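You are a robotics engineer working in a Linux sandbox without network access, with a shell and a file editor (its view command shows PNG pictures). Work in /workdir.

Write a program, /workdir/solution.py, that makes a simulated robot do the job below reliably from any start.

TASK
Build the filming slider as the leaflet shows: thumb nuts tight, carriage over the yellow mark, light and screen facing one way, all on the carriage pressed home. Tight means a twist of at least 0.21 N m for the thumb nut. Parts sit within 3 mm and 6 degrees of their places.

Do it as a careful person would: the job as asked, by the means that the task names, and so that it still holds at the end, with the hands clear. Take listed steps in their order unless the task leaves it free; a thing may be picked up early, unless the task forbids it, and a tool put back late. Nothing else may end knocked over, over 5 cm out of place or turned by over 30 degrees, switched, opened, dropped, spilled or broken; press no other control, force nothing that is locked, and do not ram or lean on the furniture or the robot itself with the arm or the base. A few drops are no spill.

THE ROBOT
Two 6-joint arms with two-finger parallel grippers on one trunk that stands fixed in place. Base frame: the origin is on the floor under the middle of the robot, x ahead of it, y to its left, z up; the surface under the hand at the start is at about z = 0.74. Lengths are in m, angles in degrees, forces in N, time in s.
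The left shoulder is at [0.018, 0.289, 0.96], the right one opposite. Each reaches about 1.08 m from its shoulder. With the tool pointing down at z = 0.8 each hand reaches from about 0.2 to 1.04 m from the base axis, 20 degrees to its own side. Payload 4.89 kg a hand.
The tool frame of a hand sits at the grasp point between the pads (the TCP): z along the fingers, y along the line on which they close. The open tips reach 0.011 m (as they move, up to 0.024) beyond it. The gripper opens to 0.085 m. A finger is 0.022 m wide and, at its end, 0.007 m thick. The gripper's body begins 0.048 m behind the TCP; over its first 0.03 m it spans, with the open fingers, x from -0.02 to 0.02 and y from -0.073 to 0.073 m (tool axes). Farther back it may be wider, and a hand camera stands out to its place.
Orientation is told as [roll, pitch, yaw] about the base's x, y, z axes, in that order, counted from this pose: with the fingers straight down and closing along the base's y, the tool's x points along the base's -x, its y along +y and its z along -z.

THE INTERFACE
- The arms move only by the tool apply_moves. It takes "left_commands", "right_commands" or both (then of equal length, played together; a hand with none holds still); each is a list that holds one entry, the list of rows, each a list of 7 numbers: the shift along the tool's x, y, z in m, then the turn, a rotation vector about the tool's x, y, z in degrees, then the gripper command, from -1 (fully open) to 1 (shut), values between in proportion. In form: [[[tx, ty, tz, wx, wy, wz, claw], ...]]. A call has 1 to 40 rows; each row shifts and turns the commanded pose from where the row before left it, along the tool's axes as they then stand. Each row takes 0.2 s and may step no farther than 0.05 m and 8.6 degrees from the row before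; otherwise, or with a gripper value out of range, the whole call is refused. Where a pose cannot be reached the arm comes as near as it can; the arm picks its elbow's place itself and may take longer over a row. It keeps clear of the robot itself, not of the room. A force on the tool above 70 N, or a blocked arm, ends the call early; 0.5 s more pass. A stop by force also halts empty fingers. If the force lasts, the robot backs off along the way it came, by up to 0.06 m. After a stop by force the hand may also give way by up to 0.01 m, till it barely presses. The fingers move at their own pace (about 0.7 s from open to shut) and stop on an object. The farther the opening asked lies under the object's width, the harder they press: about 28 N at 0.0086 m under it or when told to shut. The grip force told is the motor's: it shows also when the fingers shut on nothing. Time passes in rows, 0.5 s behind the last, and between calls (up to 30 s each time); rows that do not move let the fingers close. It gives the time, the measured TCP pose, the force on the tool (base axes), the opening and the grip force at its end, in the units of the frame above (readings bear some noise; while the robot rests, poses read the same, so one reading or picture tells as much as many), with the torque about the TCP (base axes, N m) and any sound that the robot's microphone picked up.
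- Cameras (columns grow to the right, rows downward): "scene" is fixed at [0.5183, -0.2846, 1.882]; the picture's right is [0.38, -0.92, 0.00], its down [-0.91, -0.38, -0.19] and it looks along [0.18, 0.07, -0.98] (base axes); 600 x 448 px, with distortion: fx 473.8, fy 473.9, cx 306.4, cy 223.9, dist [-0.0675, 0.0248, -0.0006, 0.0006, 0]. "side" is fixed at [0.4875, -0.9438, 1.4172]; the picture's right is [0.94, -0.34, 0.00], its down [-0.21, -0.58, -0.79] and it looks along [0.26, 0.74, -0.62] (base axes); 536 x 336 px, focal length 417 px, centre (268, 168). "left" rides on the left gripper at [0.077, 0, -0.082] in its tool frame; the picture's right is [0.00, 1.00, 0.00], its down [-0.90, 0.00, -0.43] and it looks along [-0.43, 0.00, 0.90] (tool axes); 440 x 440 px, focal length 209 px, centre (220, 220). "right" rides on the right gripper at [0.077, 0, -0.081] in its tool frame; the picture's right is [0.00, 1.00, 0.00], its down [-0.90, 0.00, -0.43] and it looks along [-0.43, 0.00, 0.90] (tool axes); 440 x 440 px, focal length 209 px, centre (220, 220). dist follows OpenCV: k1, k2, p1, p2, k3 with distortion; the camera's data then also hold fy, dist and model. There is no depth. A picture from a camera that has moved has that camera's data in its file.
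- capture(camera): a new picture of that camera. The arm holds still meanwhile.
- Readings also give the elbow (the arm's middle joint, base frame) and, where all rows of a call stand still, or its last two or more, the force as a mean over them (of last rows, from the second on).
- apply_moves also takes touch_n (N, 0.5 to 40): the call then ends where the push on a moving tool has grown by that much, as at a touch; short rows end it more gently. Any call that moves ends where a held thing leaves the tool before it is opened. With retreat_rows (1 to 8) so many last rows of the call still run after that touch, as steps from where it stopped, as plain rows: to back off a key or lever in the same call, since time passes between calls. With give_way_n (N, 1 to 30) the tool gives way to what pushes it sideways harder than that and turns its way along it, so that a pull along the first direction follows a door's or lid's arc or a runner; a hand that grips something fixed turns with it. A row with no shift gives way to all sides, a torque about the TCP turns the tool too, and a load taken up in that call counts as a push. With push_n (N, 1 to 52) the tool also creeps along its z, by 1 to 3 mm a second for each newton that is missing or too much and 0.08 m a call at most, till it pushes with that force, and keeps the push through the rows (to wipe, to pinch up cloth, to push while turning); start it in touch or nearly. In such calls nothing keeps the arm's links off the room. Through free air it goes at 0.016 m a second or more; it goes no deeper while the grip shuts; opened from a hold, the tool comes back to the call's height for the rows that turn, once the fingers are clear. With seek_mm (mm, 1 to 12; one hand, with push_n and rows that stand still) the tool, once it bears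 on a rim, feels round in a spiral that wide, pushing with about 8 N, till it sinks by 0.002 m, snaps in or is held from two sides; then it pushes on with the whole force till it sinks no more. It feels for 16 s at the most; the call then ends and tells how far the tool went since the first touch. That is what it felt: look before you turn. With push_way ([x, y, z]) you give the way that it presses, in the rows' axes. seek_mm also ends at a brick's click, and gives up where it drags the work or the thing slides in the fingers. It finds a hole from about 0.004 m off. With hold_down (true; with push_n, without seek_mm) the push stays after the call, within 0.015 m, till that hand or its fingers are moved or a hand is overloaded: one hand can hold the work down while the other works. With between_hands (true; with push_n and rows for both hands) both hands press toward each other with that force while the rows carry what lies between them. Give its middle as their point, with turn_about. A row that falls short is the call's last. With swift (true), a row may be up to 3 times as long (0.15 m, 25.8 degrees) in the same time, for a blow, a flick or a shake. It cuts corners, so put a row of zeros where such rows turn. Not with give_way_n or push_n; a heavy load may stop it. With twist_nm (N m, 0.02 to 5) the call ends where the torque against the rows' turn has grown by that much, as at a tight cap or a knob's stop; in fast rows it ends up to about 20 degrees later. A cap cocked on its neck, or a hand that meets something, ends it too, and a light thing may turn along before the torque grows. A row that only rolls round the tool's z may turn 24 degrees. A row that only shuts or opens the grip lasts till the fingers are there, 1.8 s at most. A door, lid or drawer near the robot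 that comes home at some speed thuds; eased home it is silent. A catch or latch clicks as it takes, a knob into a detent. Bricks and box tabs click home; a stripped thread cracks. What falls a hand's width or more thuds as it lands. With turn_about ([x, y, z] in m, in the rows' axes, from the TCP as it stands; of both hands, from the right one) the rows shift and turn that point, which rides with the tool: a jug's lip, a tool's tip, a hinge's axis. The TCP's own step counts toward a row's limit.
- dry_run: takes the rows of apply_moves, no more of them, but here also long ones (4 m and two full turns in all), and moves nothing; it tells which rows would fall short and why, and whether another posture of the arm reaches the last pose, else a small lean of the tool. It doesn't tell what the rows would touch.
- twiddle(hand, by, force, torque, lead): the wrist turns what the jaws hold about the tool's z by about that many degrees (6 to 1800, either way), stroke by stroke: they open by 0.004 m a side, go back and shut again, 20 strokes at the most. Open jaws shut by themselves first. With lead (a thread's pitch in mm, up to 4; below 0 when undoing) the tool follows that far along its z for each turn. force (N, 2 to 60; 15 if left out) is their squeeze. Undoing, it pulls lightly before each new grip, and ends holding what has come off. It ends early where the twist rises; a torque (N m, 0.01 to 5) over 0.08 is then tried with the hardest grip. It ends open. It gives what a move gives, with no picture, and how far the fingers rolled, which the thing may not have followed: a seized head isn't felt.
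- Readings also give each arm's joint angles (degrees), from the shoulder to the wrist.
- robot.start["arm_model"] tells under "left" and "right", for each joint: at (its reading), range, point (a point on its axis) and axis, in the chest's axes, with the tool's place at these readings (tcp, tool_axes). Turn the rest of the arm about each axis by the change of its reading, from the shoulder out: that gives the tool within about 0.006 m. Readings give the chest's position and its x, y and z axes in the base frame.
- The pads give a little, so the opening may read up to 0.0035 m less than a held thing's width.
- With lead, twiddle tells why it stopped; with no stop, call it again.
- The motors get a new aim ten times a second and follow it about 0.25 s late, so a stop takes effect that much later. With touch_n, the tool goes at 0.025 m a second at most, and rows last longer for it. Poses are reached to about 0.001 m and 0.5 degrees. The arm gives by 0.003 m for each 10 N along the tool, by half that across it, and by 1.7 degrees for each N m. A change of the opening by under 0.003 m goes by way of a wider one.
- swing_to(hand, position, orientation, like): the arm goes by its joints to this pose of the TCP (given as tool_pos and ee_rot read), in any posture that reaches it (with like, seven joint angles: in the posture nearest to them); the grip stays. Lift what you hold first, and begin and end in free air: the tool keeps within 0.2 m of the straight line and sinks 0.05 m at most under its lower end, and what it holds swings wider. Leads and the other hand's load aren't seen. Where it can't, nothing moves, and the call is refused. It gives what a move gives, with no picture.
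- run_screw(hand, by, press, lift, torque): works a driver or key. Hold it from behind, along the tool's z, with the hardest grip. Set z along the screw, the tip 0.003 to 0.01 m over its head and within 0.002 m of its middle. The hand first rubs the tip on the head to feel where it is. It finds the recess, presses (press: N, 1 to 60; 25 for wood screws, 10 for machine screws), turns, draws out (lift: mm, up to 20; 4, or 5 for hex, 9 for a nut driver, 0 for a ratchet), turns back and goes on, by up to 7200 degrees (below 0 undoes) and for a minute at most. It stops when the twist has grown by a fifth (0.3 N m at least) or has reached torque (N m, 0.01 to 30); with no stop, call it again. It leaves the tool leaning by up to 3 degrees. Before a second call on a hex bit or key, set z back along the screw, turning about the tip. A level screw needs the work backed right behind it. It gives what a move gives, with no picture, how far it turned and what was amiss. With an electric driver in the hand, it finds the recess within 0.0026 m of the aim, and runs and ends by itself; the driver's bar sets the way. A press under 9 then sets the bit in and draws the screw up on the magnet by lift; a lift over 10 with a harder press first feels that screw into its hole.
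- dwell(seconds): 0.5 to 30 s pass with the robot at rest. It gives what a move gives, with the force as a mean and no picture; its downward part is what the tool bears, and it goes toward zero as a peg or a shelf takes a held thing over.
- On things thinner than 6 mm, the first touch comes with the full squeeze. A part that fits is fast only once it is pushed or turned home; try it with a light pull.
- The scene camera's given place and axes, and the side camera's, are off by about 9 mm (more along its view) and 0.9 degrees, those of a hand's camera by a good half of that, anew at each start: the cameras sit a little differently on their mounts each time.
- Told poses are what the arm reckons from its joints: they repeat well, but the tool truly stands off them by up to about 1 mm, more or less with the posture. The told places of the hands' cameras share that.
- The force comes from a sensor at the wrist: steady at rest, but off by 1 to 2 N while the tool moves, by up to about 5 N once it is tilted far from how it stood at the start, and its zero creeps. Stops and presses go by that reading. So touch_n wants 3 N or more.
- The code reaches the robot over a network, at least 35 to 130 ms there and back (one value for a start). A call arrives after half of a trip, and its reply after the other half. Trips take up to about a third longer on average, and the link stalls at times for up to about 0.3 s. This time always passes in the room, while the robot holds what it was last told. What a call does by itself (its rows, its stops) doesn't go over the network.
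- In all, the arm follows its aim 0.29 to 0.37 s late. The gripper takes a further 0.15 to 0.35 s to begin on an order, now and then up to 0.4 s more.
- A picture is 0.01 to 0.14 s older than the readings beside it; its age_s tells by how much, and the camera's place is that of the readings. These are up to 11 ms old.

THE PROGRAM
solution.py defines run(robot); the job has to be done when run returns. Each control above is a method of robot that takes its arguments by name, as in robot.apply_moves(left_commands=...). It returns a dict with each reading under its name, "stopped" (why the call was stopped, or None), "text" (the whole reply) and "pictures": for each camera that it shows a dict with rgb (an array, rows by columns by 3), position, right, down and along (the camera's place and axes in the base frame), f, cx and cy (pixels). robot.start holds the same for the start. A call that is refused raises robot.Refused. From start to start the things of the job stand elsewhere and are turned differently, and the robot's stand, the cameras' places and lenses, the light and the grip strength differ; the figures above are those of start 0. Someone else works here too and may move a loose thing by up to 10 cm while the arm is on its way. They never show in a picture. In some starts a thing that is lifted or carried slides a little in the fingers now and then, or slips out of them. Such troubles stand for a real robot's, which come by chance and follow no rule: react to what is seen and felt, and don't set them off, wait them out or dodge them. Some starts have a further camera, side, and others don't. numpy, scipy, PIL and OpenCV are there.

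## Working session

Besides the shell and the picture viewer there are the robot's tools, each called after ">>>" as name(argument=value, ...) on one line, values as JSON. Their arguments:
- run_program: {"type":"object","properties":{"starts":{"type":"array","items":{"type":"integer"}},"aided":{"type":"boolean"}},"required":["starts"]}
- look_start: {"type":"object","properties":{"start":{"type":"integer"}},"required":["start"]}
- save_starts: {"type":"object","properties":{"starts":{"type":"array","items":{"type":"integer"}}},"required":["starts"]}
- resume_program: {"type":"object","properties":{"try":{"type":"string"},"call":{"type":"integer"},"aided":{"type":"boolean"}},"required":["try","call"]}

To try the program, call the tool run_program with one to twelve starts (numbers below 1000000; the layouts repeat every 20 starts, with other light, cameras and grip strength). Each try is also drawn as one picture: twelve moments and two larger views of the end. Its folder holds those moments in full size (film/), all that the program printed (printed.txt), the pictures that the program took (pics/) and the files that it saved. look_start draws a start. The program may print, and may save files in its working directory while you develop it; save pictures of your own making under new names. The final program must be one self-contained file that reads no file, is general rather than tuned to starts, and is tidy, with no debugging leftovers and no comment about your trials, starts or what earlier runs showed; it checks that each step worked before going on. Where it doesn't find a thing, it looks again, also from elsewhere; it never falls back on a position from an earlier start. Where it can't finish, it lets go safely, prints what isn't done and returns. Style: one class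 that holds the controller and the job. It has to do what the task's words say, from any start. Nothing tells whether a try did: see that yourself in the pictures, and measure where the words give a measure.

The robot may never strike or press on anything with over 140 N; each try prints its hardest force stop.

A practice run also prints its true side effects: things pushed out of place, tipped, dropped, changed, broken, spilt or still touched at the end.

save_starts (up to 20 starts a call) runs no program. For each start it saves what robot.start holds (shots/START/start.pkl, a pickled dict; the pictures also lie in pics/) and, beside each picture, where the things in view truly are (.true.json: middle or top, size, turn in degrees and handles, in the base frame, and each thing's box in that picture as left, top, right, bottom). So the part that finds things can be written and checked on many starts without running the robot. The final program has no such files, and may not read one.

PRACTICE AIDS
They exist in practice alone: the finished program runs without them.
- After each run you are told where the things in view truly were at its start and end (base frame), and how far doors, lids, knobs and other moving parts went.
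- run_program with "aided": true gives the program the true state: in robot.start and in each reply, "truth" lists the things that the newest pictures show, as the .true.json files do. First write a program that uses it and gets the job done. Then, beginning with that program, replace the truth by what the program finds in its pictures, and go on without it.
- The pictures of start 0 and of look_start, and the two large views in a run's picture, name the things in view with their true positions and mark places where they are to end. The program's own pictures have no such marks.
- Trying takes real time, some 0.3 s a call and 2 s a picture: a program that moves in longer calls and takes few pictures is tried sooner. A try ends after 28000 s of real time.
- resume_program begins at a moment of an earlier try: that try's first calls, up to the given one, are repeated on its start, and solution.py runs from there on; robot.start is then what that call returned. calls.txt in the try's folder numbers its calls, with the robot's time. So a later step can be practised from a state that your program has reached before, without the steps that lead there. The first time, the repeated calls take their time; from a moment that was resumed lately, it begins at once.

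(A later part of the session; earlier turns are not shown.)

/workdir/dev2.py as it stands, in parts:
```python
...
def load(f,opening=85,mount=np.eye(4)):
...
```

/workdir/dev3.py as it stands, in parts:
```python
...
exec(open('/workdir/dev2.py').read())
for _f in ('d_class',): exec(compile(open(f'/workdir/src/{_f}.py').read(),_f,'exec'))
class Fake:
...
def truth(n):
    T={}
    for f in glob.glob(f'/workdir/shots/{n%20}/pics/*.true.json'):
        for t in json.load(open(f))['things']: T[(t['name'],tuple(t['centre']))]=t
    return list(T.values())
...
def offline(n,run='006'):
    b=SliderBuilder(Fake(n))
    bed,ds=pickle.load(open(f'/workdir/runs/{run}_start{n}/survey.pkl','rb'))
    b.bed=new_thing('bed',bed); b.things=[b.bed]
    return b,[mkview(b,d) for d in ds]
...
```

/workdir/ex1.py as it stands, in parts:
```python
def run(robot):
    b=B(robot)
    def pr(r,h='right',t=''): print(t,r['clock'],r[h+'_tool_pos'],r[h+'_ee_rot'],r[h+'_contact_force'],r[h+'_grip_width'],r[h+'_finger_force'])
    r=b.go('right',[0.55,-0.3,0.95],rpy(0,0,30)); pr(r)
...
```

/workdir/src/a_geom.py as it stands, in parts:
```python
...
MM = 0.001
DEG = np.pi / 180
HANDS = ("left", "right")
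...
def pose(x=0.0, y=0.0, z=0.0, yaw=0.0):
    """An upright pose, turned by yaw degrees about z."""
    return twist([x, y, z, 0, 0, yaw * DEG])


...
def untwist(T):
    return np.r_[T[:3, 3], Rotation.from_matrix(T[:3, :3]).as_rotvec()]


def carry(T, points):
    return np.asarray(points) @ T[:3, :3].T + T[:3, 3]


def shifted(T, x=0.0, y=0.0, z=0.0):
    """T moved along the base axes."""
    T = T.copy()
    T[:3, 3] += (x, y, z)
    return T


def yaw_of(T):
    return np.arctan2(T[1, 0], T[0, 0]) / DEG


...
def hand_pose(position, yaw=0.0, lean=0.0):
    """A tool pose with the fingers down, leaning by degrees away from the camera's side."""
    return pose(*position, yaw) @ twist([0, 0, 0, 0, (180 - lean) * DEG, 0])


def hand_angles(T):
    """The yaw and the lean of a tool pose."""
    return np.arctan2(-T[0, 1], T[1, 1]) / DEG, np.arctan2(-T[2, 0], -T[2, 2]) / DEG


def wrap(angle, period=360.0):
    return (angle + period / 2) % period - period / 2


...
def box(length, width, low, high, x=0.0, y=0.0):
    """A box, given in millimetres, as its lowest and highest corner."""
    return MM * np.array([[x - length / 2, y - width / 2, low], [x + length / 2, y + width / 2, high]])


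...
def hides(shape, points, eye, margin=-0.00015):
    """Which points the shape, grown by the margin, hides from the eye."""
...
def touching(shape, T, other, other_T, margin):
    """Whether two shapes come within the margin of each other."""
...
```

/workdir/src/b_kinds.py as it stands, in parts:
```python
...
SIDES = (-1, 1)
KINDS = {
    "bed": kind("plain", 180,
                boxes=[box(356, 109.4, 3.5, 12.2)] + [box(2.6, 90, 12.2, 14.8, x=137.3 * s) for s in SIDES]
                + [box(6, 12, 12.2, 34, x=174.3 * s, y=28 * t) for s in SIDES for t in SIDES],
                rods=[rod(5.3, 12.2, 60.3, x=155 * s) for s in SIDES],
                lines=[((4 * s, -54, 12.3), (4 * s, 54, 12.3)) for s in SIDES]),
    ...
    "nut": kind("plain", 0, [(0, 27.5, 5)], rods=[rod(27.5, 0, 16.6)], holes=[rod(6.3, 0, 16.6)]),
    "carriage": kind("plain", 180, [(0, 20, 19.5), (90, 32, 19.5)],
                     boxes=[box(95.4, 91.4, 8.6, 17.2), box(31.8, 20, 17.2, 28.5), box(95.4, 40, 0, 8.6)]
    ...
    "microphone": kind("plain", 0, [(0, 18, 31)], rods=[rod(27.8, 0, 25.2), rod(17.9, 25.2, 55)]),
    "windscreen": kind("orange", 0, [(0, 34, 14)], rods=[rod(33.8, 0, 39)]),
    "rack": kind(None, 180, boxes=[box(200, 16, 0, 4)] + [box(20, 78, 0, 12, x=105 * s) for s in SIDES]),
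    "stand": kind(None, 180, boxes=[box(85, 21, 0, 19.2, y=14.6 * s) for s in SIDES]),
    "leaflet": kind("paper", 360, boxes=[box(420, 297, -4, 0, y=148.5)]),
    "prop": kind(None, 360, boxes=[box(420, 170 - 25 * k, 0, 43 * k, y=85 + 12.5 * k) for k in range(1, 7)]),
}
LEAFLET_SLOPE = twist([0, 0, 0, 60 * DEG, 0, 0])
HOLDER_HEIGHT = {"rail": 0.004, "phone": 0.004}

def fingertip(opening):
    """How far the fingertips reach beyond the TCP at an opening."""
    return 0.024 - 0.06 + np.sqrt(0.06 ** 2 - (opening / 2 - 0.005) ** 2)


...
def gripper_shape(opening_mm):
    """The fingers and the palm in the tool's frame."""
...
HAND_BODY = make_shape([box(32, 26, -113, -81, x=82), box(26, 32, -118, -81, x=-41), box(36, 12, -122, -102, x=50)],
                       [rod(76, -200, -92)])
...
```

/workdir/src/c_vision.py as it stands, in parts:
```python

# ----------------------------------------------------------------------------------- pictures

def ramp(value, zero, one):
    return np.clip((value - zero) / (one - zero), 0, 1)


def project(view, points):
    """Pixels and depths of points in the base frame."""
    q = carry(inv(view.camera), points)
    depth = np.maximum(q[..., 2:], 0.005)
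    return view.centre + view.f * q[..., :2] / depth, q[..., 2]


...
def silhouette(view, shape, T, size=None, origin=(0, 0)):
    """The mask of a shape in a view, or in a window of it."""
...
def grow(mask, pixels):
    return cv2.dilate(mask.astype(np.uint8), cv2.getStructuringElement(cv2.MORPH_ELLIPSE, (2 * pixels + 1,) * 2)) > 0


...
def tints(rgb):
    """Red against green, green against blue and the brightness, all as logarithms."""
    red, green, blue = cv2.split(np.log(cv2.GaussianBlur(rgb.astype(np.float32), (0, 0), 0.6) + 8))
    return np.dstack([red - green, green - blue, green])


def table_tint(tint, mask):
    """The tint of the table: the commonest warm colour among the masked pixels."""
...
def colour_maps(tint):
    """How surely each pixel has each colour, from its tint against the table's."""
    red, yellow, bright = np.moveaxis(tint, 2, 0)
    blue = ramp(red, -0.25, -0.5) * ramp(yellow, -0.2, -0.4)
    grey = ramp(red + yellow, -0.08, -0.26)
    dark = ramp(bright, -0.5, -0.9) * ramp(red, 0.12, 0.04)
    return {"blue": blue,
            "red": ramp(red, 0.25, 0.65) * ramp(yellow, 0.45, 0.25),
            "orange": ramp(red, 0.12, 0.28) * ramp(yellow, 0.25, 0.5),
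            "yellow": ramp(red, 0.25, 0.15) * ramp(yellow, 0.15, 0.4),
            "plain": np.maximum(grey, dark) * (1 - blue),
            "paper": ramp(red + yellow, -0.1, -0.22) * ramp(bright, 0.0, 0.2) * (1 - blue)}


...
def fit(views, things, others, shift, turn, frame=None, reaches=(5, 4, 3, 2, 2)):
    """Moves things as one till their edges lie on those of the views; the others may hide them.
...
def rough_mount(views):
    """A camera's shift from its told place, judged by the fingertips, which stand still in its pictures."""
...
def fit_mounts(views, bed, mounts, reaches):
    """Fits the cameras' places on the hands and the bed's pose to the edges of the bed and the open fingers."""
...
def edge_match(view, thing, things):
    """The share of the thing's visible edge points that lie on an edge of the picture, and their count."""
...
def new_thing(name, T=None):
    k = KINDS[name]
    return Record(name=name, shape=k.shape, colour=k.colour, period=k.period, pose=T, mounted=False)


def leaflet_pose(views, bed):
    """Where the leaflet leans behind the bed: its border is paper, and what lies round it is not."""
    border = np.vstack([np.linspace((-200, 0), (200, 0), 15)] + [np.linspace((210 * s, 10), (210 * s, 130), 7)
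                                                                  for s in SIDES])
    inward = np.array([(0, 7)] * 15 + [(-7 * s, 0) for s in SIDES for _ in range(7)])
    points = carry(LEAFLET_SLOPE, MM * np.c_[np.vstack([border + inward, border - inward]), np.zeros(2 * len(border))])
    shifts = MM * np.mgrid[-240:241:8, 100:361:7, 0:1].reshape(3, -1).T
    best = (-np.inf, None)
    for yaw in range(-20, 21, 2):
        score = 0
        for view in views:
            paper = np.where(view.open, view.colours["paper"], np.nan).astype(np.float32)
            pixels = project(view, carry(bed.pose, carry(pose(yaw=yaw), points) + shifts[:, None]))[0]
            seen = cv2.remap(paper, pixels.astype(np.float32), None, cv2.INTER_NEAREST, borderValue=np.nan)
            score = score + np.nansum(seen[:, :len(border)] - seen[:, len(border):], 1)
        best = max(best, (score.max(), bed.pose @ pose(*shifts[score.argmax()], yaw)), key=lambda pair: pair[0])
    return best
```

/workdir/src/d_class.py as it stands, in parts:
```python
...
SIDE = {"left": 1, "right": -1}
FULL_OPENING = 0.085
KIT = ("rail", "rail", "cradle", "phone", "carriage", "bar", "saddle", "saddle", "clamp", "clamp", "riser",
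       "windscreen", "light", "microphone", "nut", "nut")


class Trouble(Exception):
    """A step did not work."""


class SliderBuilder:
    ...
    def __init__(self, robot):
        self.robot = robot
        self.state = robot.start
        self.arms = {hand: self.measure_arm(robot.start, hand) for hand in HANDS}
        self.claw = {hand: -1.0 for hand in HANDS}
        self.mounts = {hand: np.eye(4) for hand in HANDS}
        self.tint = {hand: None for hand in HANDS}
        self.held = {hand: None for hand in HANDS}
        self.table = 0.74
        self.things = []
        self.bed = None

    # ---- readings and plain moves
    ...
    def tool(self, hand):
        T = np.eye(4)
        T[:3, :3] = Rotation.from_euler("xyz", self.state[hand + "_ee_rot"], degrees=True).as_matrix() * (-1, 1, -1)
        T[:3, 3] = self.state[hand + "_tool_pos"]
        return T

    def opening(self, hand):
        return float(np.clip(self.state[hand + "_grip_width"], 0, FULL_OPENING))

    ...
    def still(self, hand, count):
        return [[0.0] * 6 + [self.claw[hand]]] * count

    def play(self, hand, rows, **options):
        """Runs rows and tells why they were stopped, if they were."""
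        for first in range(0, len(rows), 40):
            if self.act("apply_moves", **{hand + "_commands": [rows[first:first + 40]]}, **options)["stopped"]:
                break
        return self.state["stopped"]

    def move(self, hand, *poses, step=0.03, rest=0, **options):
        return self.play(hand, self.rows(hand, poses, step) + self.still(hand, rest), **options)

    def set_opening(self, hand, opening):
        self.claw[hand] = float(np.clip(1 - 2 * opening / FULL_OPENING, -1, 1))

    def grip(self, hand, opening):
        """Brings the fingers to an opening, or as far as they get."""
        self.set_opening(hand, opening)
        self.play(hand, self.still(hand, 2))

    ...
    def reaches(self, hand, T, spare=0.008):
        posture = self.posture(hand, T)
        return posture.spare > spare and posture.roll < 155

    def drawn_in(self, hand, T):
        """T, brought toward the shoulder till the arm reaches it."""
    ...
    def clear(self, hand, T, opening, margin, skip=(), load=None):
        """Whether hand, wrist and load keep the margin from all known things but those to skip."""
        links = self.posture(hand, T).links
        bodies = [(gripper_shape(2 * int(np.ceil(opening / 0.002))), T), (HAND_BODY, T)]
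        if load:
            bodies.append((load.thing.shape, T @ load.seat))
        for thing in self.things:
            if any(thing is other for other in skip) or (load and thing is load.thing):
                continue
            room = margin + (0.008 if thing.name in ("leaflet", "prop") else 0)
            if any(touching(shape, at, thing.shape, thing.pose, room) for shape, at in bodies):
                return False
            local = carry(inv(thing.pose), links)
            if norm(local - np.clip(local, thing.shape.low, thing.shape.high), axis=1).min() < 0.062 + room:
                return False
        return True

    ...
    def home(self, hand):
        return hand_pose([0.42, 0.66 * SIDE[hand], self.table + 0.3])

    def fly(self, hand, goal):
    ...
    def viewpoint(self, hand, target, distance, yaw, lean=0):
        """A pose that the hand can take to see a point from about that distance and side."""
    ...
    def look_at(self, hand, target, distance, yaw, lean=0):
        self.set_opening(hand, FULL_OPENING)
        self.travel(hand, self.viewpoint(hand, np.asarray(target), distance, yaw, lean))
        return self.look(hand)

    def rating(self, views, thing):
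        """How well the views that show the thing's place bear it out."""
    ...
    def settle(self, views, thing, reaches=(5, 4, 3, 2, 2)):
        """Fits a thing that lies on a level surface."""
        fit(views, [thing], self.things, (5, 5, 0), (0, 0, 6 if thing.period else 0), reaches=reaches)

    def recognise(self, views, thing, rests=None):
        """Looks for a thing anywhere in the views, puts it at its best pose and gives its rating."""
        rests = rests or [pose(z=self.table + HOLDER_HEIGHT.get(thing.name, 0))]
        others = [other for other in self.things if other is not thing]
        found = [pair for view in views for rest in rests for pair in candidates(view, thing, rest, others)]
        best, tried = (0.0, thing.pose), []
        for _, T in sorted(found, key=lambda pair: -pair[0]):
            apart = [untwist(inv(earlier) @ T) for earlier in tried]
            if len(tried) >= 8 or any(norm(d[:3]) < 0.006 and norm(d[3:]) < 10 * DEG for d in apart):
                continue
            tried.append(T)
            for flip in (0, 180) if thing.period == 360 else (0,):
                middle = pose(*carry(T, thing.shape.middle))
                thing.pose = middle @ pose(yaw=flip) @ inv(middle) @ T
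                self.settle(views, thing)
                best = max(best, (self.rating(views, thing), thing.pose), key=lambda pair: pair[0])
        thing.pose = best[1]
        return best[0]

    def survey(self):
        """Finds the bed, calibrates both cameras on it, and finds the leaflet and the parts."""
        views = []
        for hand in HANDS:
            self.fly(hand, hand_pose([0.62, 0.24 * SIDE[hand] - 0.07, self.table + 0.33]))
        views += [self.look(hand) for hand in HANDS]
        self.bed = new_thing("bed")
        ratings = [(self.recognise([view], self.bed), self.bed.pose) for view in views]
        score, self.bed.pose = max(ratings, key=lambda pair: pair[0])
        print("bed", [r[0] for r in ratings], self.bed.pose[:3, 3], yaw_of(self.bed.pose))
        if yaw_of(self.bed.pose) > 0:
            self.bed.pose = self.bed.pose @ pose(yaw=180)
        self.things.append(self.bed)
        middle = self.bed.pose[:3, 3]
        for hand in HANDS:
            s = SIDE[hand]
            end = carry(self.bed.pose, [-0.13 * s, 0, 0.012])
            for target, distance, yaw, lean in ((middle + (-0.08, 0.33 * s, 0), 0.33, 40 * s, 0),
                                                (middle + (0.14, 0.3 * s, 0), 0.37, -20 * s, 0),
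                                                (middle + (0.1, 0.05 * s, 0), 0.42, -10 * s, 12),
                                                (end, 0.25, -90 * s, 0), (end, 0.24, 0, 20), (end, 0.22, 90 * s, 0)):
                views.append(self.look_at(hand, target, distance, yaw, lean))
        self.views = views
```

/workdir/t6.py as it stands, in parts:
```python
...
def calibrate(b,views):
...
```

View /workdir/v/leaf.png

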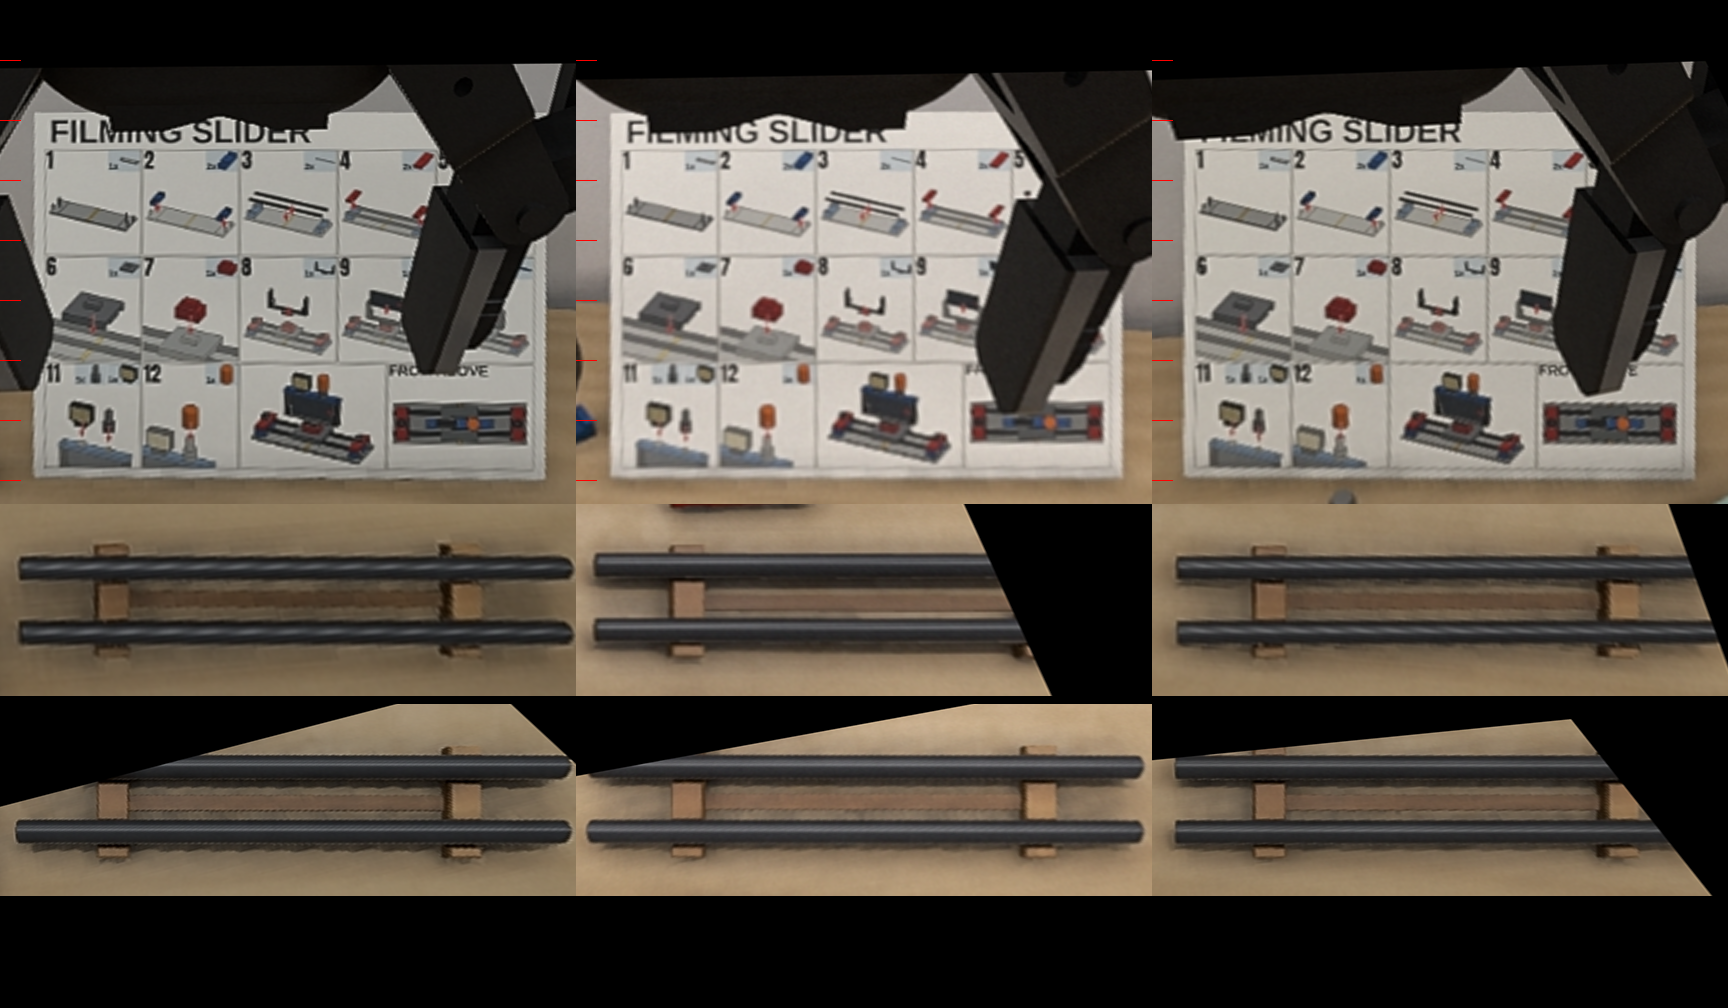

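```bash
cd /workdir && python3 - <<'EOF'
s=open('src/b_kinds.py').read()
s=s.replace("boxes=[box(420, 297, -4, 0, y=148.5)]","boxes=[box(426, 307, -4, 0, y=153.5)]")
s=s.replace("[box(420, 170 - 25 * k, 0, 43 * k, y=85 + 12.5 * k) for k in range(1, 7)]","[box(426, 180 - 25 * k, 0, 44 * k, y=90 + 12.5 * k) for k in range(1, 7)]")
s=s.replace("[box(200, 16, 0, 4)] + [box(20, 78, 0, 12, x=105 * s) for s in SIDES]","[box(200, 14, 0, 4)] + [box(20, 68, 0, 12, x=107 * s) for s in SIDES]")
open('src/b_kinds.py','w').write(s)
s=open('src/c_vision.py').read()
s=s.replace("(210 * s, 10), (210 * s, 130)","(213 * s, 10), (213 * s, 130)")
open('src/c_vision.py','w').write(s)
EOF
cat > t9.py <<'EOF'
__name__='x'
exec(open('t6.py').read())
ims=[]
for n in (0,2,3,11,16,18):
    b,views=offline(n)
    far=calibrate(b,views)
    for name in ('phone','light'):
        t=new_thing(name)
        x=[x for x in truth(n) if NAMES[x['name']]==name][0]
        t.pose=pose(*x['centre'][:2],b.table+HOLDER_HEIGHT.get(name,0),x['yaw']); b.settle(views,t)
        low,high=t.shape.boxes[-1]
        out={-1:[],1:[]}
        for v in views:
            tint=tints(v.rgb); tint=tint-table_tint(tint,v.open)
            for side in SIDES:
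                g=np.array([[x*high[0],side*high[1],low[2]+z*(high[2]-low[2])] for x in (-.5,-.25,0,.25,.5) for z in (.45,.6,.75)])
                eye=carry(inv(t.pose),v.camera[:3,3])-g.mean(0); facing=side*eye[1]/norm(eye)
                px=np.round(project(v,carry(t.pose,g))[0]).astype(int)
                if facing>0.15 and (px>=0).all() and (px<440).all() and v.open[px[:,1],px[:,0]].all():
                    out[side].append((round(facing,2),*np.round(np.median(tint[px[:,1],px[:,0]],0).astype(float),2)))
        print(n,name)
        for side in SIDES: print('  ',side,' '.join('[%.2f: %.2f %.2f %.2f]'%o for o in out[side][:5]))
EOF
python3 t9.py
```

```text
0 phone
   -1 [0.69: -0.14 -0.29 -0.81] [0.58: -0.11 -0.28 -0.92] [0.61: -0.12 -0.29 -0.98] [0.47: -0.08 -0.21 -0.89]
   1 
0 light
   -1 
   1 [0.63: -0.06 -0.15 -1.16] [0.71: -0.06 -0.14 -1.16] [0.66: -0.05 -0.15 -1.27] [0.18: -0.03 -0.08 -0.73] [0.64: -0.05 -0.15 -1.31]
2 phone
   -1 [0.22: 0.00 -0.14 -0.67] [0.16: -0.00 -0.11 -0.50] [0.32: -0.03 -0.21 -0.78] [0.33: -0.06 -0.24 -0.71] [0.52: -0.12 -0.28 -0.76]
   1 
2 light
   -1 [0.55: -0.01 0.03 -0.19] [0.28: -0.02 0.03 -0.03] [0.81: -0.01 0.04 -0.15] [0.43: -0.02 0.00 -0.09] [0.80: -0.01 0.05 -0.16]
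   1 [0.41: -0.01 -0.05 -1.30] [0.29: -0.01 -0.06 -0.96] [0.54: -0.01 -0.08 -1.36] [0.33: -0.01 -0.04 -1.20]
3 phone
   -1 [0.40: -0.08 -0.26 -0.91] [0.72: -0.16 -0.33 -0.90] [0.29: -0.03 -0.21 -0.71] [0.76: -0.18 -0.33 -0.83]
   1 
3 light
   -1 [0.32: -0.02 0.02 -0.13]
   1 [0.32: -0.01 -0.06 -0.99] [0.39: -0.02 -0.08 -1.18]
11 phone
   -1 [0.47: -0.08 -0.25 -0.95] [0.49: -0.09 -0.28 -0.99] [0.58: -0.11 -0.29 -0.97] [0.83: -0.13 -0.29 -0.96] [0.53: -0.09 -0.23 -0.93]
   1 
11 light
   -1 
   1 [0.68: -0.05 -0.13 -1.21] [0.35: -0.02 -0.08 -1.11] [0.79: -0.04 -0.15 -1.34] [0.86: -0.05 -0.15 -1.35]
16 phone
   -1 [0.36: -0.04 -0.24 -0.92] [0.29: -0.04 -0.20 -0.61] [0.38: -0.05 -0.25 -0.87] [0.44: -0.10 -0.29 -0.88]
   1 
16 light
   -1 
   1 [0.46: -0.03 -0.12 -1.44] [0.24: -0.04 -0.09 -1.01] [0.79: -0.10 -0.22 -1.31]
18 phone
   -1 [0.34: -0.04 -0.22 -0.84] [0.29: -0.04 -0.19 -0.77]
   1 
18 light
   -1 [0.53: -0.03 -0.00 -0.21] [0.29: -0.04 -0.03 -0.05] [0.51: -0.02 0.00 -0.21] [0.84: -0.01 0.03 -0.25] [0.69: -0.03 0.03 -0.03]
   1 [0.22: -0.00 -0.03 -0.82] [0.53: -0.01 -0.05 -1.28] [0.33: -0.02 -0.04 -1.21]
```

```bash
cd /workdir && wc -l src/* && grep -n "leaflet\|rack\|prop" src/b_kinds.py && grep -n "^def \|    def " src/c_vision.py src/d_class.py && cat runs/006_start0/calls.txt | head -12
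```

```text
  193 src/a_geom.py
   80 src/b_kinds.py
  298 src/c_vision.py
  289 src/d_class.py
    8 src/z_dev1.py
  868 total
45:    "rack": kind(None, 180, boxes=[box(200, 14, 0, 4)] + [box(20, 68, 0, 12, x=107 * s) for s in SIDES]),
47:    "leaflet": kind("paper", 360, boxes=[box(426, 307, -4, 0, y=153.5)]),
48:    "prop": kind(None, 360, boxes=[box(426, 180 - 25 * k, 0, 44 * k, y=90 + 12.5 * k) for k in range(1, 7)]),
src/c_vision.py:5:def ramp(value, zero, one):
src/c_vision.py:9:def project(view, points):
src/c_vision.py:16:def on_plane(view, pixels, height):
src/c_vision.py:23:def silhouette(view, shape, T, size=None, origin=(0, 0)):
src/c_vision.py:34:def grow(mask, pixels):
src/c_vision.py:38:def edge_channels(rgb):
src/c_vision.py:45:def tints(rgb):
src/c_vision.py:51:def table_tint(tint, mask):
src/c_vision.py:64:def colour_maps(tint):
src/c_vision.py:78:def visible_edges(view, thing, things):
src/c_vision.py:100:def nearest_edges(view, pixels, normals, reach):
src/c_vision.py:117:def edge_terms(view, thing, things, reach):
src/c_vision.py:127:def leverage(frame, points, pull):
src/c_vision.py:133:def best_step(terms, sigma, total):
src/c_vision.py:141:def fit(views, things, others, shift, turn, frame=None, reaches=(5, 4, 3, 2, 2)):
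src/c_vision.py:159:def rough_mount(views):
src/c_vision.py:170:def fit_mounts(views, bed, mounts, reaches):
src/c_vision.py:190:def edge_match(view, thing, things):
src/c_vision.py:199:def colour_of(view, thing):
src/c_vision.py:205:def colour_match(view, thing, things=()):
src/c_vision.py:223:def best_match(view, thing, colour, seed, yaws, slack, rest):
src/c_vision.py:247:def candidates(view, thing, rest, ignore=()):
src/c_vision.py:277:def new_thing(name, T=None):
src/c_vision.py:282:def leaflet_pose(views, bed):
src/d_class.py:18:    def __init__(self, robot):
src/d_class.py:32:    def act(self, control, **arguments):
src/d_class.py:40:    def tool(self, hand):
src/d_class.py:46:    def opening(self, hand):
src/d_class.py:49:    def rows(self, hand, poses, step):
src/d_class.py:62:    def still(self, hand, count):
src/d_class.py:65:    def play(self, hand, rows, **options):
src/d_class.py:72:    def move(self, hand, *poses, step=0.03, rest=0, **options):
src/d_class.py:75:    def set_opening(self, hand, opening):
src/d_class.py:78:    def grip(self, hand, opening):
src/d_class.py:86:    def measure_arm(start, hand):
src/d_class.py:93:        def length(link):
src/d_class.py:100:    def posture(self, hand, T):
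src/d_class.py:119:    def reaches(self, hand, T, spare=0.008):
src/d_class.py:123:    def drawn_in(self, hand, T):
src/d_class.py:132:    def clear(self, hand, T, opening, margin, skip=(), load=None):
src/d_class.py:149:    def crossing(self, hand, start, goal):
src/d_class.py:160:    def route(self, hand, goal):
src/d_class.py:174:    def travel(self, hand, goal):
src/d_class.py:181:    def home(self, hand):
src/d_class.py:184:    def fly(self, hand, goal):
src/d_class.py:198:    def look(self, hand):
src/d_class.py:218:    def viewpoint(self, hand, target, distance, yaw, lean=0):
src/d_class.py:229:    def look_at(self, hand, target, distance, yaw, lean=0):
src/d_class.py:234:    def rating(self, views, thing):
src/d_class.py:244:    def settle(self, views, thing, reaches=(5, 4, 3, 2, 2)):
src/d_class.py:248:    def recognise(self, views, thing, rests=None):
src/d_class.py:267:    def survey(self):
1 2.2 s apply_moves
2 4.9 s apply_moves
3 5.0 s capture
4 5.3 s capture
5 10.1 s apply_moves
6 13.2 s apply_moves
7 13.3 s capture
8 16.6 s apply_moves
9 16.7 s capture
10 19.8 s apply_moves
11 19.9 s capture
12 24.2 s apply_moves
```

```bash
cd /workdir && python3 - <<'EOF'
s=open('src/d_class.py').read()
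s=s[:s.index('    def survey(self)')]
s=s.replace('''FULL_OPENING = 0.085
''','''FULL_OPENING = 0.085
GAP = 0.011
''')
s=s.replace('''

class Trouble(Exception):''','''# The leaflet's steps: the part, what it goes on, where on that, and how far it slides on; in millimetres.
STEPS = (("saddle", "bed", (155, 0, 12.2), 48), ("saddle", "bed", (-155, 0, 12.2), 48),
         ("rail", "bed", (0, 28, 24.2), 10), ("rail", "bed", (0, -28, 24.2), 10),
         ("clamp", "bed", (-155, 0, 35), 25.3), ("clamp", "bed", (155, 0, 35), 25.3),
         ("nut", "bed", (-155, 0, 47), 13.3), ("nut", "bed", (155, 0, 47), 13.3),
         ("carriage", "bed", (0, 0, 30.5), 8.6), ("riser", "carriage", (0, 0, 17.3), 11.2),
         ("cradle", "riser", (0, 0, 23.6), 11.4), ("phone", "cradle", (0, 0, 19), 82.5),
         ("bar", "cradle", (0, 0, 92), 9.5), ("light", "bar", (-35, 0, 11), 11.2),
         ("microphone", "bar", (35, 0, 11), 12), ("windscreen", "microphone", (0, 0, 25.2), 30))


class Trouble(Exception):''')
s=s.replace('''        self.bed = None
''','''        self.bed = new_thing("bed")
        self.built = [self.bed]
''')
s=s.replace('''        bodies = [(gripper_shape(2 * int(np.ceil(opening / 0.002))), T), (HAND_BODY, T)]
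        if load:
            bodies.append((load.thing.shape, T @ load.seat))
''','''        bodies = [(gripper_shape(2 * int(np.ceil(opening / 0.002))), T, 0), (HAND_BODY, T, 0.005)]
        if load:
            bodies.append((load.thing.shape, T @ load.seat, 0))
''')
s=s.replace("touching(shape, at, thing.shape, thing.pose, room) for shape, at in bodies","touching(shape, at, thing.shape, thing.pose, room + more) for shape, at, more in bodies")
s=s.replace('''            if len(tried) >= 8 or any(norm(d[:3]) < 0.006 and norm(d[3:]) < 10 * DEG for d in apart):''','''            if len(tried) >= 8 or any(norm(d[:3]) + thing.shape.radius * norm(d[3:]) < 0.004 for d in apart):''')
open('src/d_class.py','w').write(s)
s=open('src/c_vision.py').read()
s=s.replace('''            "paper": ramp''','''            "pale": ramp(bright, -0.6, -0.3),
            "paper": ramp''')
s=s.replace("pose=T, mounted=False)","pose=T, support=None, place=None)")
s+='''

def facing(views, thing, things):
    """Above 0 if the views show the thing's pale face where its pose has it, below 0 if on the other side."""
    low, high = thing.shape.boxes[-1]
    vote = 0.0
    for view in views:
        eye = view.camera[:3, 3]
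        side = np.sign(carry(inv(thing.pose), eye)[1])
        points = carry(thing.pose, [[x * high[0], side * high[1], low[2] + z * (high[2] - low[2])]
                                    for x in np.linspace(-0.5, 0.5, 5) for z in (0.45, 0.6, 0.75)])
        sight = eye - points.mean(0)
        square = abs(sight @ thing.pose[:3, 1]) / norm(sight)
        pixels = np.round(project(view, points)[0]).astype(int)
        seen = (pixels >= 0).all(1) & (pixels < view.open.shape[::-1]).all(1)
        for other in things:
            if other is not thing:
                seen &= ~hides(other.shape, carry(inv(other.pose), points), carry(inv(other.pose), eye))
        column, row = pixels[seen].T
        pale = (2 * view.colours["pale"][row, column] - 1) * view.open[row, column]
        vote += ramp(square, 0.2, 0.5) * side * PALE_SIDE[thing.name] * pale.sum() / len(points)
    return vote
'''
open('src/c_vision.py','w').write(s)
s=open('src/b_kinds.py').read()
s=s.replace('HOLDER_HEIGHT =','PALE_SIDE = {"phone": 1, "light": -1}\nHOLDER_HEIGHT =')
open('src/b_kinds.py','w').write(s)
EOF
cat > src/e_job.py <<'EOF'
    def survey(self):
        """Finds the bed, calibrates both cameras on it, and finds the leaflet and the parts."""
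        bed = self.bed
        for hand in HANDS:
            self.fly(hand, hand_pose([0.62, 0.24 * SIDE[hand] - 0.07, self.table + 0.33]))
        far, near = [self.look(hand) for hand in HANDS], []
        score, bed.pose = max([(self.recognise([view], bed), bed.pose) for view in far], key=lambda pair: pair[0])
        bed.pose = pose(*bed.pose[:3, 3], wrap(yaw_of(bed.pose) + 90, 180) - 90)
        self.things.append(bed)
        middle = bed.pose[:3, 3]
        for hand in HANDS:
            s = SIDE[hand]
            for offset, distance, yaw, lean in (((-0.08, 0.33 * s, 0), 0.33, 40 * s, 0),
                                                ((0.14, 0.3 * s, 0), 0.37, -20 * s, 0),
                                                ((0.1, 0.05 * s, 0), 0.42, -10 * s, 12)):
                far.append(self.look_at(hand, middle + offset, distance, yaw, lean))
            for distance, yaw, lean in ((0.25, -90 * s, 0), (0.24, 0, 20), (0.22, 90 * s, 0)):
                near.append(self.look_at(hand, carry(bed.pose, [-0.13 * s, 0, 0.012]), distance, yaw, lean))
        self.calibrate(far, near)
        self.take_stock(far, near)

    def calibrate(self, far, near):
        """Finds how the cameras sit on the hands, and the table's height."""
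        for hand in HANDS:
            self.mounts[hand] = rough_mount([view for view in far + near if view.hand == hand])
        for view in far + near:
            view.camera = view.told @ self.mounts[view.hand]
            view.open = ~grow(silhouette(view, view.gripper, view.tool), 5)
        self.recognise(far[:2], self.bed)
        self.bed.pose = pose(*self.bed.pose[:3, 3], wrap(yaw_of(self.bed.pose) + 90, 180) - 90)
        fit_mounts(far, self.bed, self.mounts, (6, 5, 4, 3, 3))
        fit_mounts(far + near, self.bed, self.mounts, (5, 4, 3, 3, 2, 2, 2) * 2)
        self.table = self.bed.pose[2, 3]

    def take_stock(self, far, near):
        """Finds the leaflet, the parts and their holders in the views."""
        leaflet = new_thing("leaflet", leaflet_pose(far, self.bed)[1] @ LEAFLET_SLOPE)
        self.settle(far, leaflet)
        self.things += [leaflet, new_thing("prop", leaflet.pose @ inv(LEAFLET_SLOPE))]
        for name in KIT:
            thing = new_thing(name)
            thing.score = self.recognise(far, thing)
            if thing.score < 0.2:
                raise Trouble("the %s was not found" % name)
            self.things.append(thing)
            if name in PALE_SIDE and facing(far + near, thing, self.things) < 0:
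                thing.pose = thing.pose @ pose(yaw=180)
        rails, (phone,) = self.loose("rail"), self.loose("phone")
        self.things.append(new_thing("rack", pose(*(rails[0].pose + rails[1].pose)[:2, 3] / 2, self.table,
                                                  yaw_of(rails[0].pose))))
        self.things.append(new_thing("stand", pose(*phone.pose[:2, 3], self.table, yaw_of(phone.pose))))
        spots = np.array([thing.pose[:2, 3] for thing in self.things if thing.name in KIT])
        self.area = spots.min(0), spots.max(0)

    def loose(self, name):
        return [thing for thing in self.things if thing.name == name and not thing.support]

    # ---- choosing a hand and a grip

    @staticmethod
    def grasps(thing, leans):
        """Ways to hold a thing: the tool's pose in the thing's frame, the width there, and a cost."""
        for rank, (yaw, width, tip) in enumerate(KINDS[thing.name].grips):
            for turn in (0, 180) if thing.period else range(0, 360, 20):
                for lean in leans:
                    tips = hand_pose([0, 0, MM * (tip + 11 * abs(np.sin(lean * DEG)))], yaw + turn, lean)
                    yield Record(pose=tips @ pose(z=-fingertip(width * MM)), width=width * MM,
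                                 cost=abs(lean) + 3 * rank)

    def strain(self, hand, thing, at, grasp, rise):
        """How awkward it is to hold the thing at a pose and to rise from there; infinite if it cannot be done."""
        T = at @ grasp.pose
        if not (self.reaches(hand, T) and self.reaches(hand, shifted(T, z=rise))):
            return np.inf
        if touching(HAND_BODY, T, thing.shape, at, 0.012):
            return np.inf
        way = [shifted(T, z=z) for z in np.linspace(0, rise, 4)]
        if not all(self.clear(hand, step, grasp.width + GAP, 0.0015, [thing]) for step in way):
            return np.inf
        posture = self.posture(hand, way[-1])
        cramped = not self.clear(hand, T, grasp.width + GAP, 0.007, [thing])
        return 5 * cramped + (posture.roll / 70) ** 2 + 8 * ramp(posture.spare, 0.08, 0) + abs(posture.heading) / 30

    def plan(self, thing, goal, rise, leans, hands=HANDS, start=None):
        """The best hand and grasp that take the thing to the goal or a pose that looks the same, or None."""
        start = thing.pose if start is None else start
        goals = [goal @ pose(yaw=yaw) for yaw in range(0, 360, thing.period or 20)]
        best = None
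        for grasp in sorted(self.grasps(thing, leans), key=lambda g: g.cost):
            for hand in hands:
                cost = grasp.cost + self.strain(hand, thing, start, grasp, thing.shape.high[2] + 0.02)
                for at in goals:
                    if cost < (best.cost if best else np.inf):
                        total = cost + self.strain(hand, thing, at, grasp, rise)
                        if total < (best.cost if best else np.inf):
                            best = Record(thing=thing, hand=hand, grasp=grasp, turn=inv(goal) @ at, cost=total)
        return best

    # ---- taking a part

    def sight(self, hand, thing):
        """Looks at a loose thing from where the hand is and fits its pose."""
        view = self.look(hand)
        self.settle([view], thing, (7, 5, 4, 3, 2, 2))
        self.note("sight", thing.name, self.rating([view], thing))
        if self.rating([view], thing) < 0.15:
            raise Trouble("the %s is not where it was" % thing.name)
        return view

    def pick(self, hand, thing, grasp):
        """Takes a thing from the table and lifts it."""
        def above(height):
            return shifted(thing.pose @ grasp.pose, z=height)

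        views = []
        if thing.name == "rail" or thing.name in PALE_SIDE:
            heading = self.posture(hand, above(0)).heading
            self.look_at(hand, carry(thing.pose, thing.shape.middle), 0.28,
                         heading + wrap(yaw_of(thing.pose) + 90 - heading, 180), look=False)
            views.append(self.sight(hand, thing))
            if thing.name in PALE_SIDE:
                self.note("facing", facing(views, thing, self.things))
        over = thing.shape.high[2] - carry(grasp.pose, [0, 0, fingertip(grasp.width)])[2] + 0.012
        self.set_opening(hand, FULL_OPENING)
        self.travel(hand, self.drawn_in(hand, above(over + 0.06)))
        self.sight(hand, thing)
        self.set_opening(hand, grasp.width + GAP)
        self.move(hand, above(over), step=0.015, rest=2)
        self.sight(hand, thing)
        self.move(hand, above(over - 0.005))
        if self.move(hand, above(0), step=0.005, touch_n=7):
            self.move(hand, above(over))
            raise Trouble("the fingers met something beside the %s" % thing.name)
        self.move(hand, above(0))
        self.grip(hand, grasp.width - 0.005 if thing.name == "windscreen" else 0)
        if not -0.006 < self.opening(hand) - grasp.width < 0.003:
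            raise Trouble("the fingers did not close on the %s" % thing.name)
        before = thing.pose
        thing.pose = shifted(thing.pose, *(-self.tool(hand)[:3, 1] * (inv(self.tool(hand)) @ thing.pose)[1, 3]))
        self.sight(hand, thing)
        self.note("grasped", self.opening(hand), untwist(inv(before) @ thing.pose), untwist(inv(self.tool(hand) @ inv(grasp.pose)) @ thing.pose))
        self.held[hand] = Record(thing=thing, seat=inv(self.tool(hand)) @ thing.pose, grasp=grasp)
        if self.move(hand, shifted(self.tool(hand), z=0.035), step=0.008):
            raise Trouble("the %s did not come up" % thing.name)

    # ---- putting a part on

    def restack(self):
        """Puts the slider's parts, as known, back on their places on the level bed."""
        self.bed.pose = pose(*self.bed.pose[:2, 3], self.table, yaw_of(self.bed.pose))
        for thing in self.built[1:]:
            thing.pose = thing.support.pose @ thing.place

    def gauge(self, view, support):
        """Fits the slider as a whole, then what rides on the rails, then the support alone."""
        self.restack()
        before = self.bed.pose
        fit([view], self.built, self.things, (2, 2, 0.6), (0.1, 0.1, 0.7), self.bed.pose)
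        self.note("bed", untwist(inv(before) @ self.bed.pose))
        names = [thing.name for thing in self.built]
        if "carriage" in names:
            tower = self.built[names.index("carriage"):]
            fit([view], tower, self.things, (3, 0.4, 0.3), (0.3, 0.2, 0.4), tower[0].pose)
            tower[0].place[0, 3] = (inv(self.bed.pose) @ tower[0].pose)[0, 3]
            self.note("tower", untwist(inv(self.bed.pose) @ tower[0].pose))
        if support.support:
            before = support.pose
            fit([view], [support], self.things, (0.5, 0.5, 0.2), (0.2, 0.2, 0.6), support.pose, (3, 2, 2))
            self.note("support", untwist(inv(before) @ support.pose))

    def check_hold(self, hand, view):
        """Fits the held part's seat in the fingers."""
        held, tool = self.held[hand], self.tool(hand)
        thing = held.thing
        pads = tool @ pose(z=fingertip(held.grasp.width) - 0.005)
        fit([view], [thing], self.things, (1, 0.3, 0.5), (0.3, 1, 0.3), pads)
        self.note("hold", untwist(inv(tool @ held.seat) @ thing.pose), edge_match(view, thing, self.things))
        held.seat = inv(tool) @ thing.pose

    def put_on(self, hand, support, place, travel):
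        """Brings the held part over its place, slides it on by touch and presses it home."""
        held = self.held[hand]
        thing = held.thing

        def above(height):
            return shifted(support.pose @ place @ inv(held.seat), z=height)

        def left():
            return untwist(inv(support.pose @ place) @ thing.pose)

        self.travel(hand, self.drawn_in(hand, above(travel + 0.03)))
        for gap in (0.018, 0.008):
            self.move(hand, above(travel + gap), step=0.005, rest=2)
            view = self.look(hand)
            self.check_hold(hand, view)
            self.gauge(view, support)
            self.note("hover", left())
        for gap in (0.005, 0.003, 0.0015):
            self.move(hand, above(travel + gap), step=0.002)
            self.note("near", left())
        stop = self.move(hand, above(-0.002), step=0.002, touch_n=5)
        self.note("down", stop, left())
        if left()[2] > 0.003 and thing.name != "nut":
            self.play(hand, self.still(hand, 5), push_n=15, seek_mm=3, push_way=self.downward(hand))
            self.note("seek", left())
        if thing.name == "nut":
            self.screw(hand, left)
        else:
            self.play(hand, self.still(hand, 10), push_n=25, push_way=self.downward(hand))
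            self.note("pressed", left())
        self.look(hand)
        self.held[hand] = None
        thing.support, thing.place = support, place.copy()
        self.built.append(thing)
        self.grip(hand, held.grasp.width + GAP)
        self.move(hand, shifted(self.tool(hand), z=thing.shape.high[2] + 0.012), step=0.01)
        self.set_opening(hand, FULL_OPENING)
        self.travel(hand, self.drawn_in(hand, shifted(self.tool(hand), z=0.04)))
        view = self.look(hand)
        self.gauge(view, support)
        fit([view], [thing], self.things, 2, 2, thing.pose)
        self.note("placed", thing.name, left(), edge_match(view, thing, self.things))

    def downward(self, hand):
        return [float(-c) for c in self.tool(hand)[2, :3]]

    def screw(self, hand, left):
        for _ in range(8):
            self.act("twiddle", hand=hand, by=1800, force=15, torque=0.3, lead=1.0)
            self.note("twiddle", left())
            if self.state["stopped"]:
                break

    def build(self):
        self.survey()
        for name, under, at, travel in STEPS:
            support = next(thing for thing in self.built if thing.name == under)
            place, travel = pose(*MM * np.array(at)), travel * MM
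            leans = (0,) if name == "nut" else (0, -12, 12, 22, -22)
            plans = [self.plan(thing, support.pose @ place, travel + 0.02, leans) for thing in self.loose(name)]
            plan = min(filter(None, plans), key=lambda p: p.cost)
            self.note("STEP", name, plan.hand, hand_angles(plan.thing.pose @ plan.grasp.pose), plan.cost)
            self.pick(plan.hand, plan.thing, plan.grasp)
            self.put_on(plan.hand, support, place @ plan.turn, travel)
        for hand in HANDS:
            self.fly(hand, self.home(hand))
EOF
python3 - <<'EOF'
s=open('/workdir/src/d_class.py').read()
s=s.replace('''    def look_at(self, hand, target, distance, yaw, lean=0):
        self.set_opening(hand, FULL_OPENING)
        self.travel(hand, self.viewpoint(hand, np.asarray(target), distance, yaw, lean))
        return self.look(hand)
''','''    def look_at(self, hand, target, distance, yaw, lean=0, look=True):
        self.set_opening(hand, FULL_OPENING)
        self.travel(hand, self.viewpoint(hand, np.asarray(target), distance, yaw, lean))
        return self.look(hand) if look else None
''')
open('/workdir/src/d_class.py','w').write(s)
EOF
cat > src/z_dev.py <<'EOF'


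def _fmt(a):
    if isinstance(a, np.ndarray) and a.shape == (6,):
        return "[%.2f %.2f %.2f | %.2f %.2f %.2f]" % (*(a[:3] * 1000), *(a[3:] / DEG))
    if isinstance(a, (float, np.floating)):
        return "%.4g" % a
    if isinstance(a, (tuple, list, np.ndarray)):
        return "(" + " ".join(_fmt(x) for x in a) + ")"
    return str(a)


class Dev(SliderBuilder):
    def __init__(self, robot):
        super().__init__(robot)
        self.logf = open("log.txt", "w")
        self.calls = 0
        self.pending = []
        self.record = []

    def note(self, *a):
        self.logf.write(" ".join(_fmt(x) for x in a) + "\n")
        self.logf.flush()

    def flush(self):
        for n, v in self.pending:
            self.record.append(dict(n=n, hand=v.hand, told=v.told, camera=v.camera, tool=v.tool, f=v.f, centre=v.centre,
                                    opening=v.opening, held=v.held,
                                    things=[(t.name, t.pose.copy()) for t in self.things if t.pose is not None]))
        self.pending = []

    def act(self, control, **arguments):
        self.flush()
        self.calls += 1
        s = super().act(control, **arguments)
        hand = arguments.get("hand") or ("left" if "left_commands" in arguments else "right")
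        rows = arguments.get(hand + "_commands", [[]])[0]
        extra = {k: v for k, v in arguments.items() if not k.endswith("_commands") and k not in ("hand", "push_way")}
        head = s["text"].split("clock")[0].strip().replace("\n", " ")[:400] if extra or s["stopped"] else ""
        self.note("   #%d" % self.calls, "%.1f" % s["clock"], control[:5], hand[0], len(rows), extra or "", s[hand + "_tool_pos"], "F",
                  s[hand + "_contact_force"], "T", s[hand + "_torque"], "w", s[hand + "_grip_width"], s[hand + "_finger_force"],
                  s["stopped"] or "", head)
        if extra or s["stopped"]:
            with open("texts.txt", "a") as f:
                f.write("#%d %s\n%s\n" % (self.calls, {k: v for k, v in s.items() if k not in ("text", "pictures") and not k.startswith(("left_", "right_", "chest"))}, s["text"]))
        return s

    def look(self, hand):
        self.flush()
        self.calls += 1
        v = super().look(hand)
        v.opening = self.opening(hand)
        v.held = self.held[hand].thing.name if self.held[hand] else None
        self.pending.append((self.calls, v))
        self.note("   #%d" % self.calls, "look", hand)
        return v


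def run(robot):
    import pickle, traceback, time
    b = Dev(robot)
    t0 = time.process_time()
    try:
        b.build()
    except Exception:
        print(traceback.format_exc()[-900:])
        b.note(traceback.format_exc())
    finally:
        b.flush()
        print("built", len(b.built) - 1, "calls", b.calls, "cpu %.0f" % (time.process_time() - t0))
        pickle.dump(dict(views=b.record, mounts=b.mounts, table=b.table), open("record.pkl", "wb"))
EOF
cat > mk.sh <<'EOF'
cd /workdir; cat src/a_geom.py src/b_kinds.py src/c_vision.py src/d_class.py src/e_job.py src/z_dev.py > solution.py; python3 -c "import solution"
EOF
sh mk.sh
sed -i "s/for _f in ('d_class',): exec(compile(open(f'\/workdir\/src\/{_f}.py').read(),_f,'exec'))/exec(compile(open('\/workdir\/src\/d_class.py').read()+open('\/workdir\/src\/e_job.py').read(),'class','exec'))/" dev3.py
sed -i "s/b.bed=new_thing('bed',bed); b.things=\[b.bed\]/b.bed.pose=bed; b.things=[b.bed]; b.note=lambda *a:None/" dev3.py
cat > t10.py <<'EOF'
exec(open('dev3.py').read())
np.set_printoptions(suppress=True,precision=2,linewidth=150)
for n in map(int,sys.argv[1:]):
    b,views=offline(n)
    far=[v for k,v in enumerate(views) if k<2 or (k-2)%6<3]; near=[v for k,v in enumerate(views) if not(k<2 or (k-2)%6<3)]
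    t0=time.time()
    b.calibrate(far,near); b.take_stock(far,near); print(n,time.time()-t0, 'min score',min((round(t.score,2),t.name) for t in b.things if hasattr(t,'score')))
    for name, under, at, travel in STEPS:
        t0=time.time()
        support = next(thing for thing in b.built if thing.name == under)
        place, travel = pose(*MM * np.array(at)), travel * MM
        leans = (0,) if name == "nut" else (0, -12, 12, 22, -22)
        plans = list(filter(None,[b.plan(thing, support.pose @ place, travel + 0.02, leans) for thing in b.loose(name)]))
        if plans:
            p=min(plans,key=lambda p:p.cost); t=p.thing
            print('  ',name,p.hand,np.array(hand_angles(t.pose@p.grasp.pose)),np.array(hand_angles(support.pose@place@p.turn@p.grasp.pose)),p.grasp.width,round(p.cost,1),round(time.time()-t0,1))
        else: t=b.loose(name)[0]; print('  ',name,'NONE')
        t.support,t.place=support,place; b.built.append(t); b.restack()
EOF
python3 t10.py 2 3
```

```text
2 25.164341688156128 min score (0.29, 'rail')
   saddle right [21.47  0.  ] [0.57 0.  ] 0.03 6.5 0.3
   saddle left [70.54 -0.  ] [0.57 0.  ] 0.03 7.1 0.1
   rail right [98.01 -0.  ] [90.57  0.  ] 0.015 8.6 0.4
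   rail right [98.93 -0.  ] [90.57  0.  ] 0.015 8.6 0.2
   clamp right [-18.22   0.  ] [0.57 0.  ] 0.03 7.0 0.1
   clamp right [-100.8   -0. ] [0.57 0.  ] 0.03 7.1 0.1
   nut left [0. 0.] [-29.43   0.  ] 0.0275 6.2 3.1
   nut right [-40.   0.] [-9.43  0.  ] 0.0275 5.9 1.4
   carriage left [-85.62  -0.  ] [-89.43   0.  ] 0.02 8.0 0.2
   riser right [61.05  0.  ] [90.57  0.  ] 0.036000000000000004 3.0 0.4
   cradle NONE
   phone right [-71.78  -0.  ] [-89.43   0.  ] 0.008 3.9 0.1
   bar right [-88.07  -0.  ] [90.57  0.  ] 0.024 3.8 0.2
   light left [2.69 0.  ] [-89.43   0.  ] 0.022 2.7 0.3
   microphone right [20.  0.] [10.57  0.  ] 0.018000000000000002 1.3 1.8
   windscreen right [60. -0.] [50.57  0.  ] 0.034 2.5 2.7
3 26.92644214630127 min score (0.35, 'clamp')
   saddle left [58.37 -0.  ] [-4.99  0.  ] 0.03 7.2 0.1
   saddle left [-43.73  12.  ] [-4.99 12.  ] 0.03 18.0 0.0
   rail right [89.74  0.  ] [85.01  0.  ] 0.015 8.3 0.3
   rail right [89.77  0.  ] [85.01  0.  ] 0.015 8.3 0.2
   clamp right [11.92  0.  ] [-4.99  0.  ] 0.03 6.9 0.3
   clamp right [92.54  0.  ] [-4.99  0.  ] 0.03 7.2 0.2
   nut left [-0.  0.] [-14.99   0.  ] 0.0275 6.1 3.6
   nut right [-20.  -0.] [5.01 0.  ] 0.0275 6.2 1.7
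   carriage left [-49.11   0.  ] [-94.99   0.  ] 0.02 2.6 0.2
   riser left [-7.08  0.  ] [-94.99   0.  ] 0.036000000000000004 2.0 0.2
   cradle NONE
   phone right [81.44  0.  ] [85.01  0.  ] 0.008 3.6 0.1
   bar right [-80.31   0.  ] [85.01  0.  ] 0.024 4.4 0.2
   light right [2.68 0.  ] [85.01  0.  ] 0.022 3.5 0.2
   microphone left [-0. -0.] [-34.99   0.  ] 0.018000000000000002 1.0 1.4
   windscreen left [ 0. -0.] [-54.99   0.  ] 0.034 1.4 1.2
```

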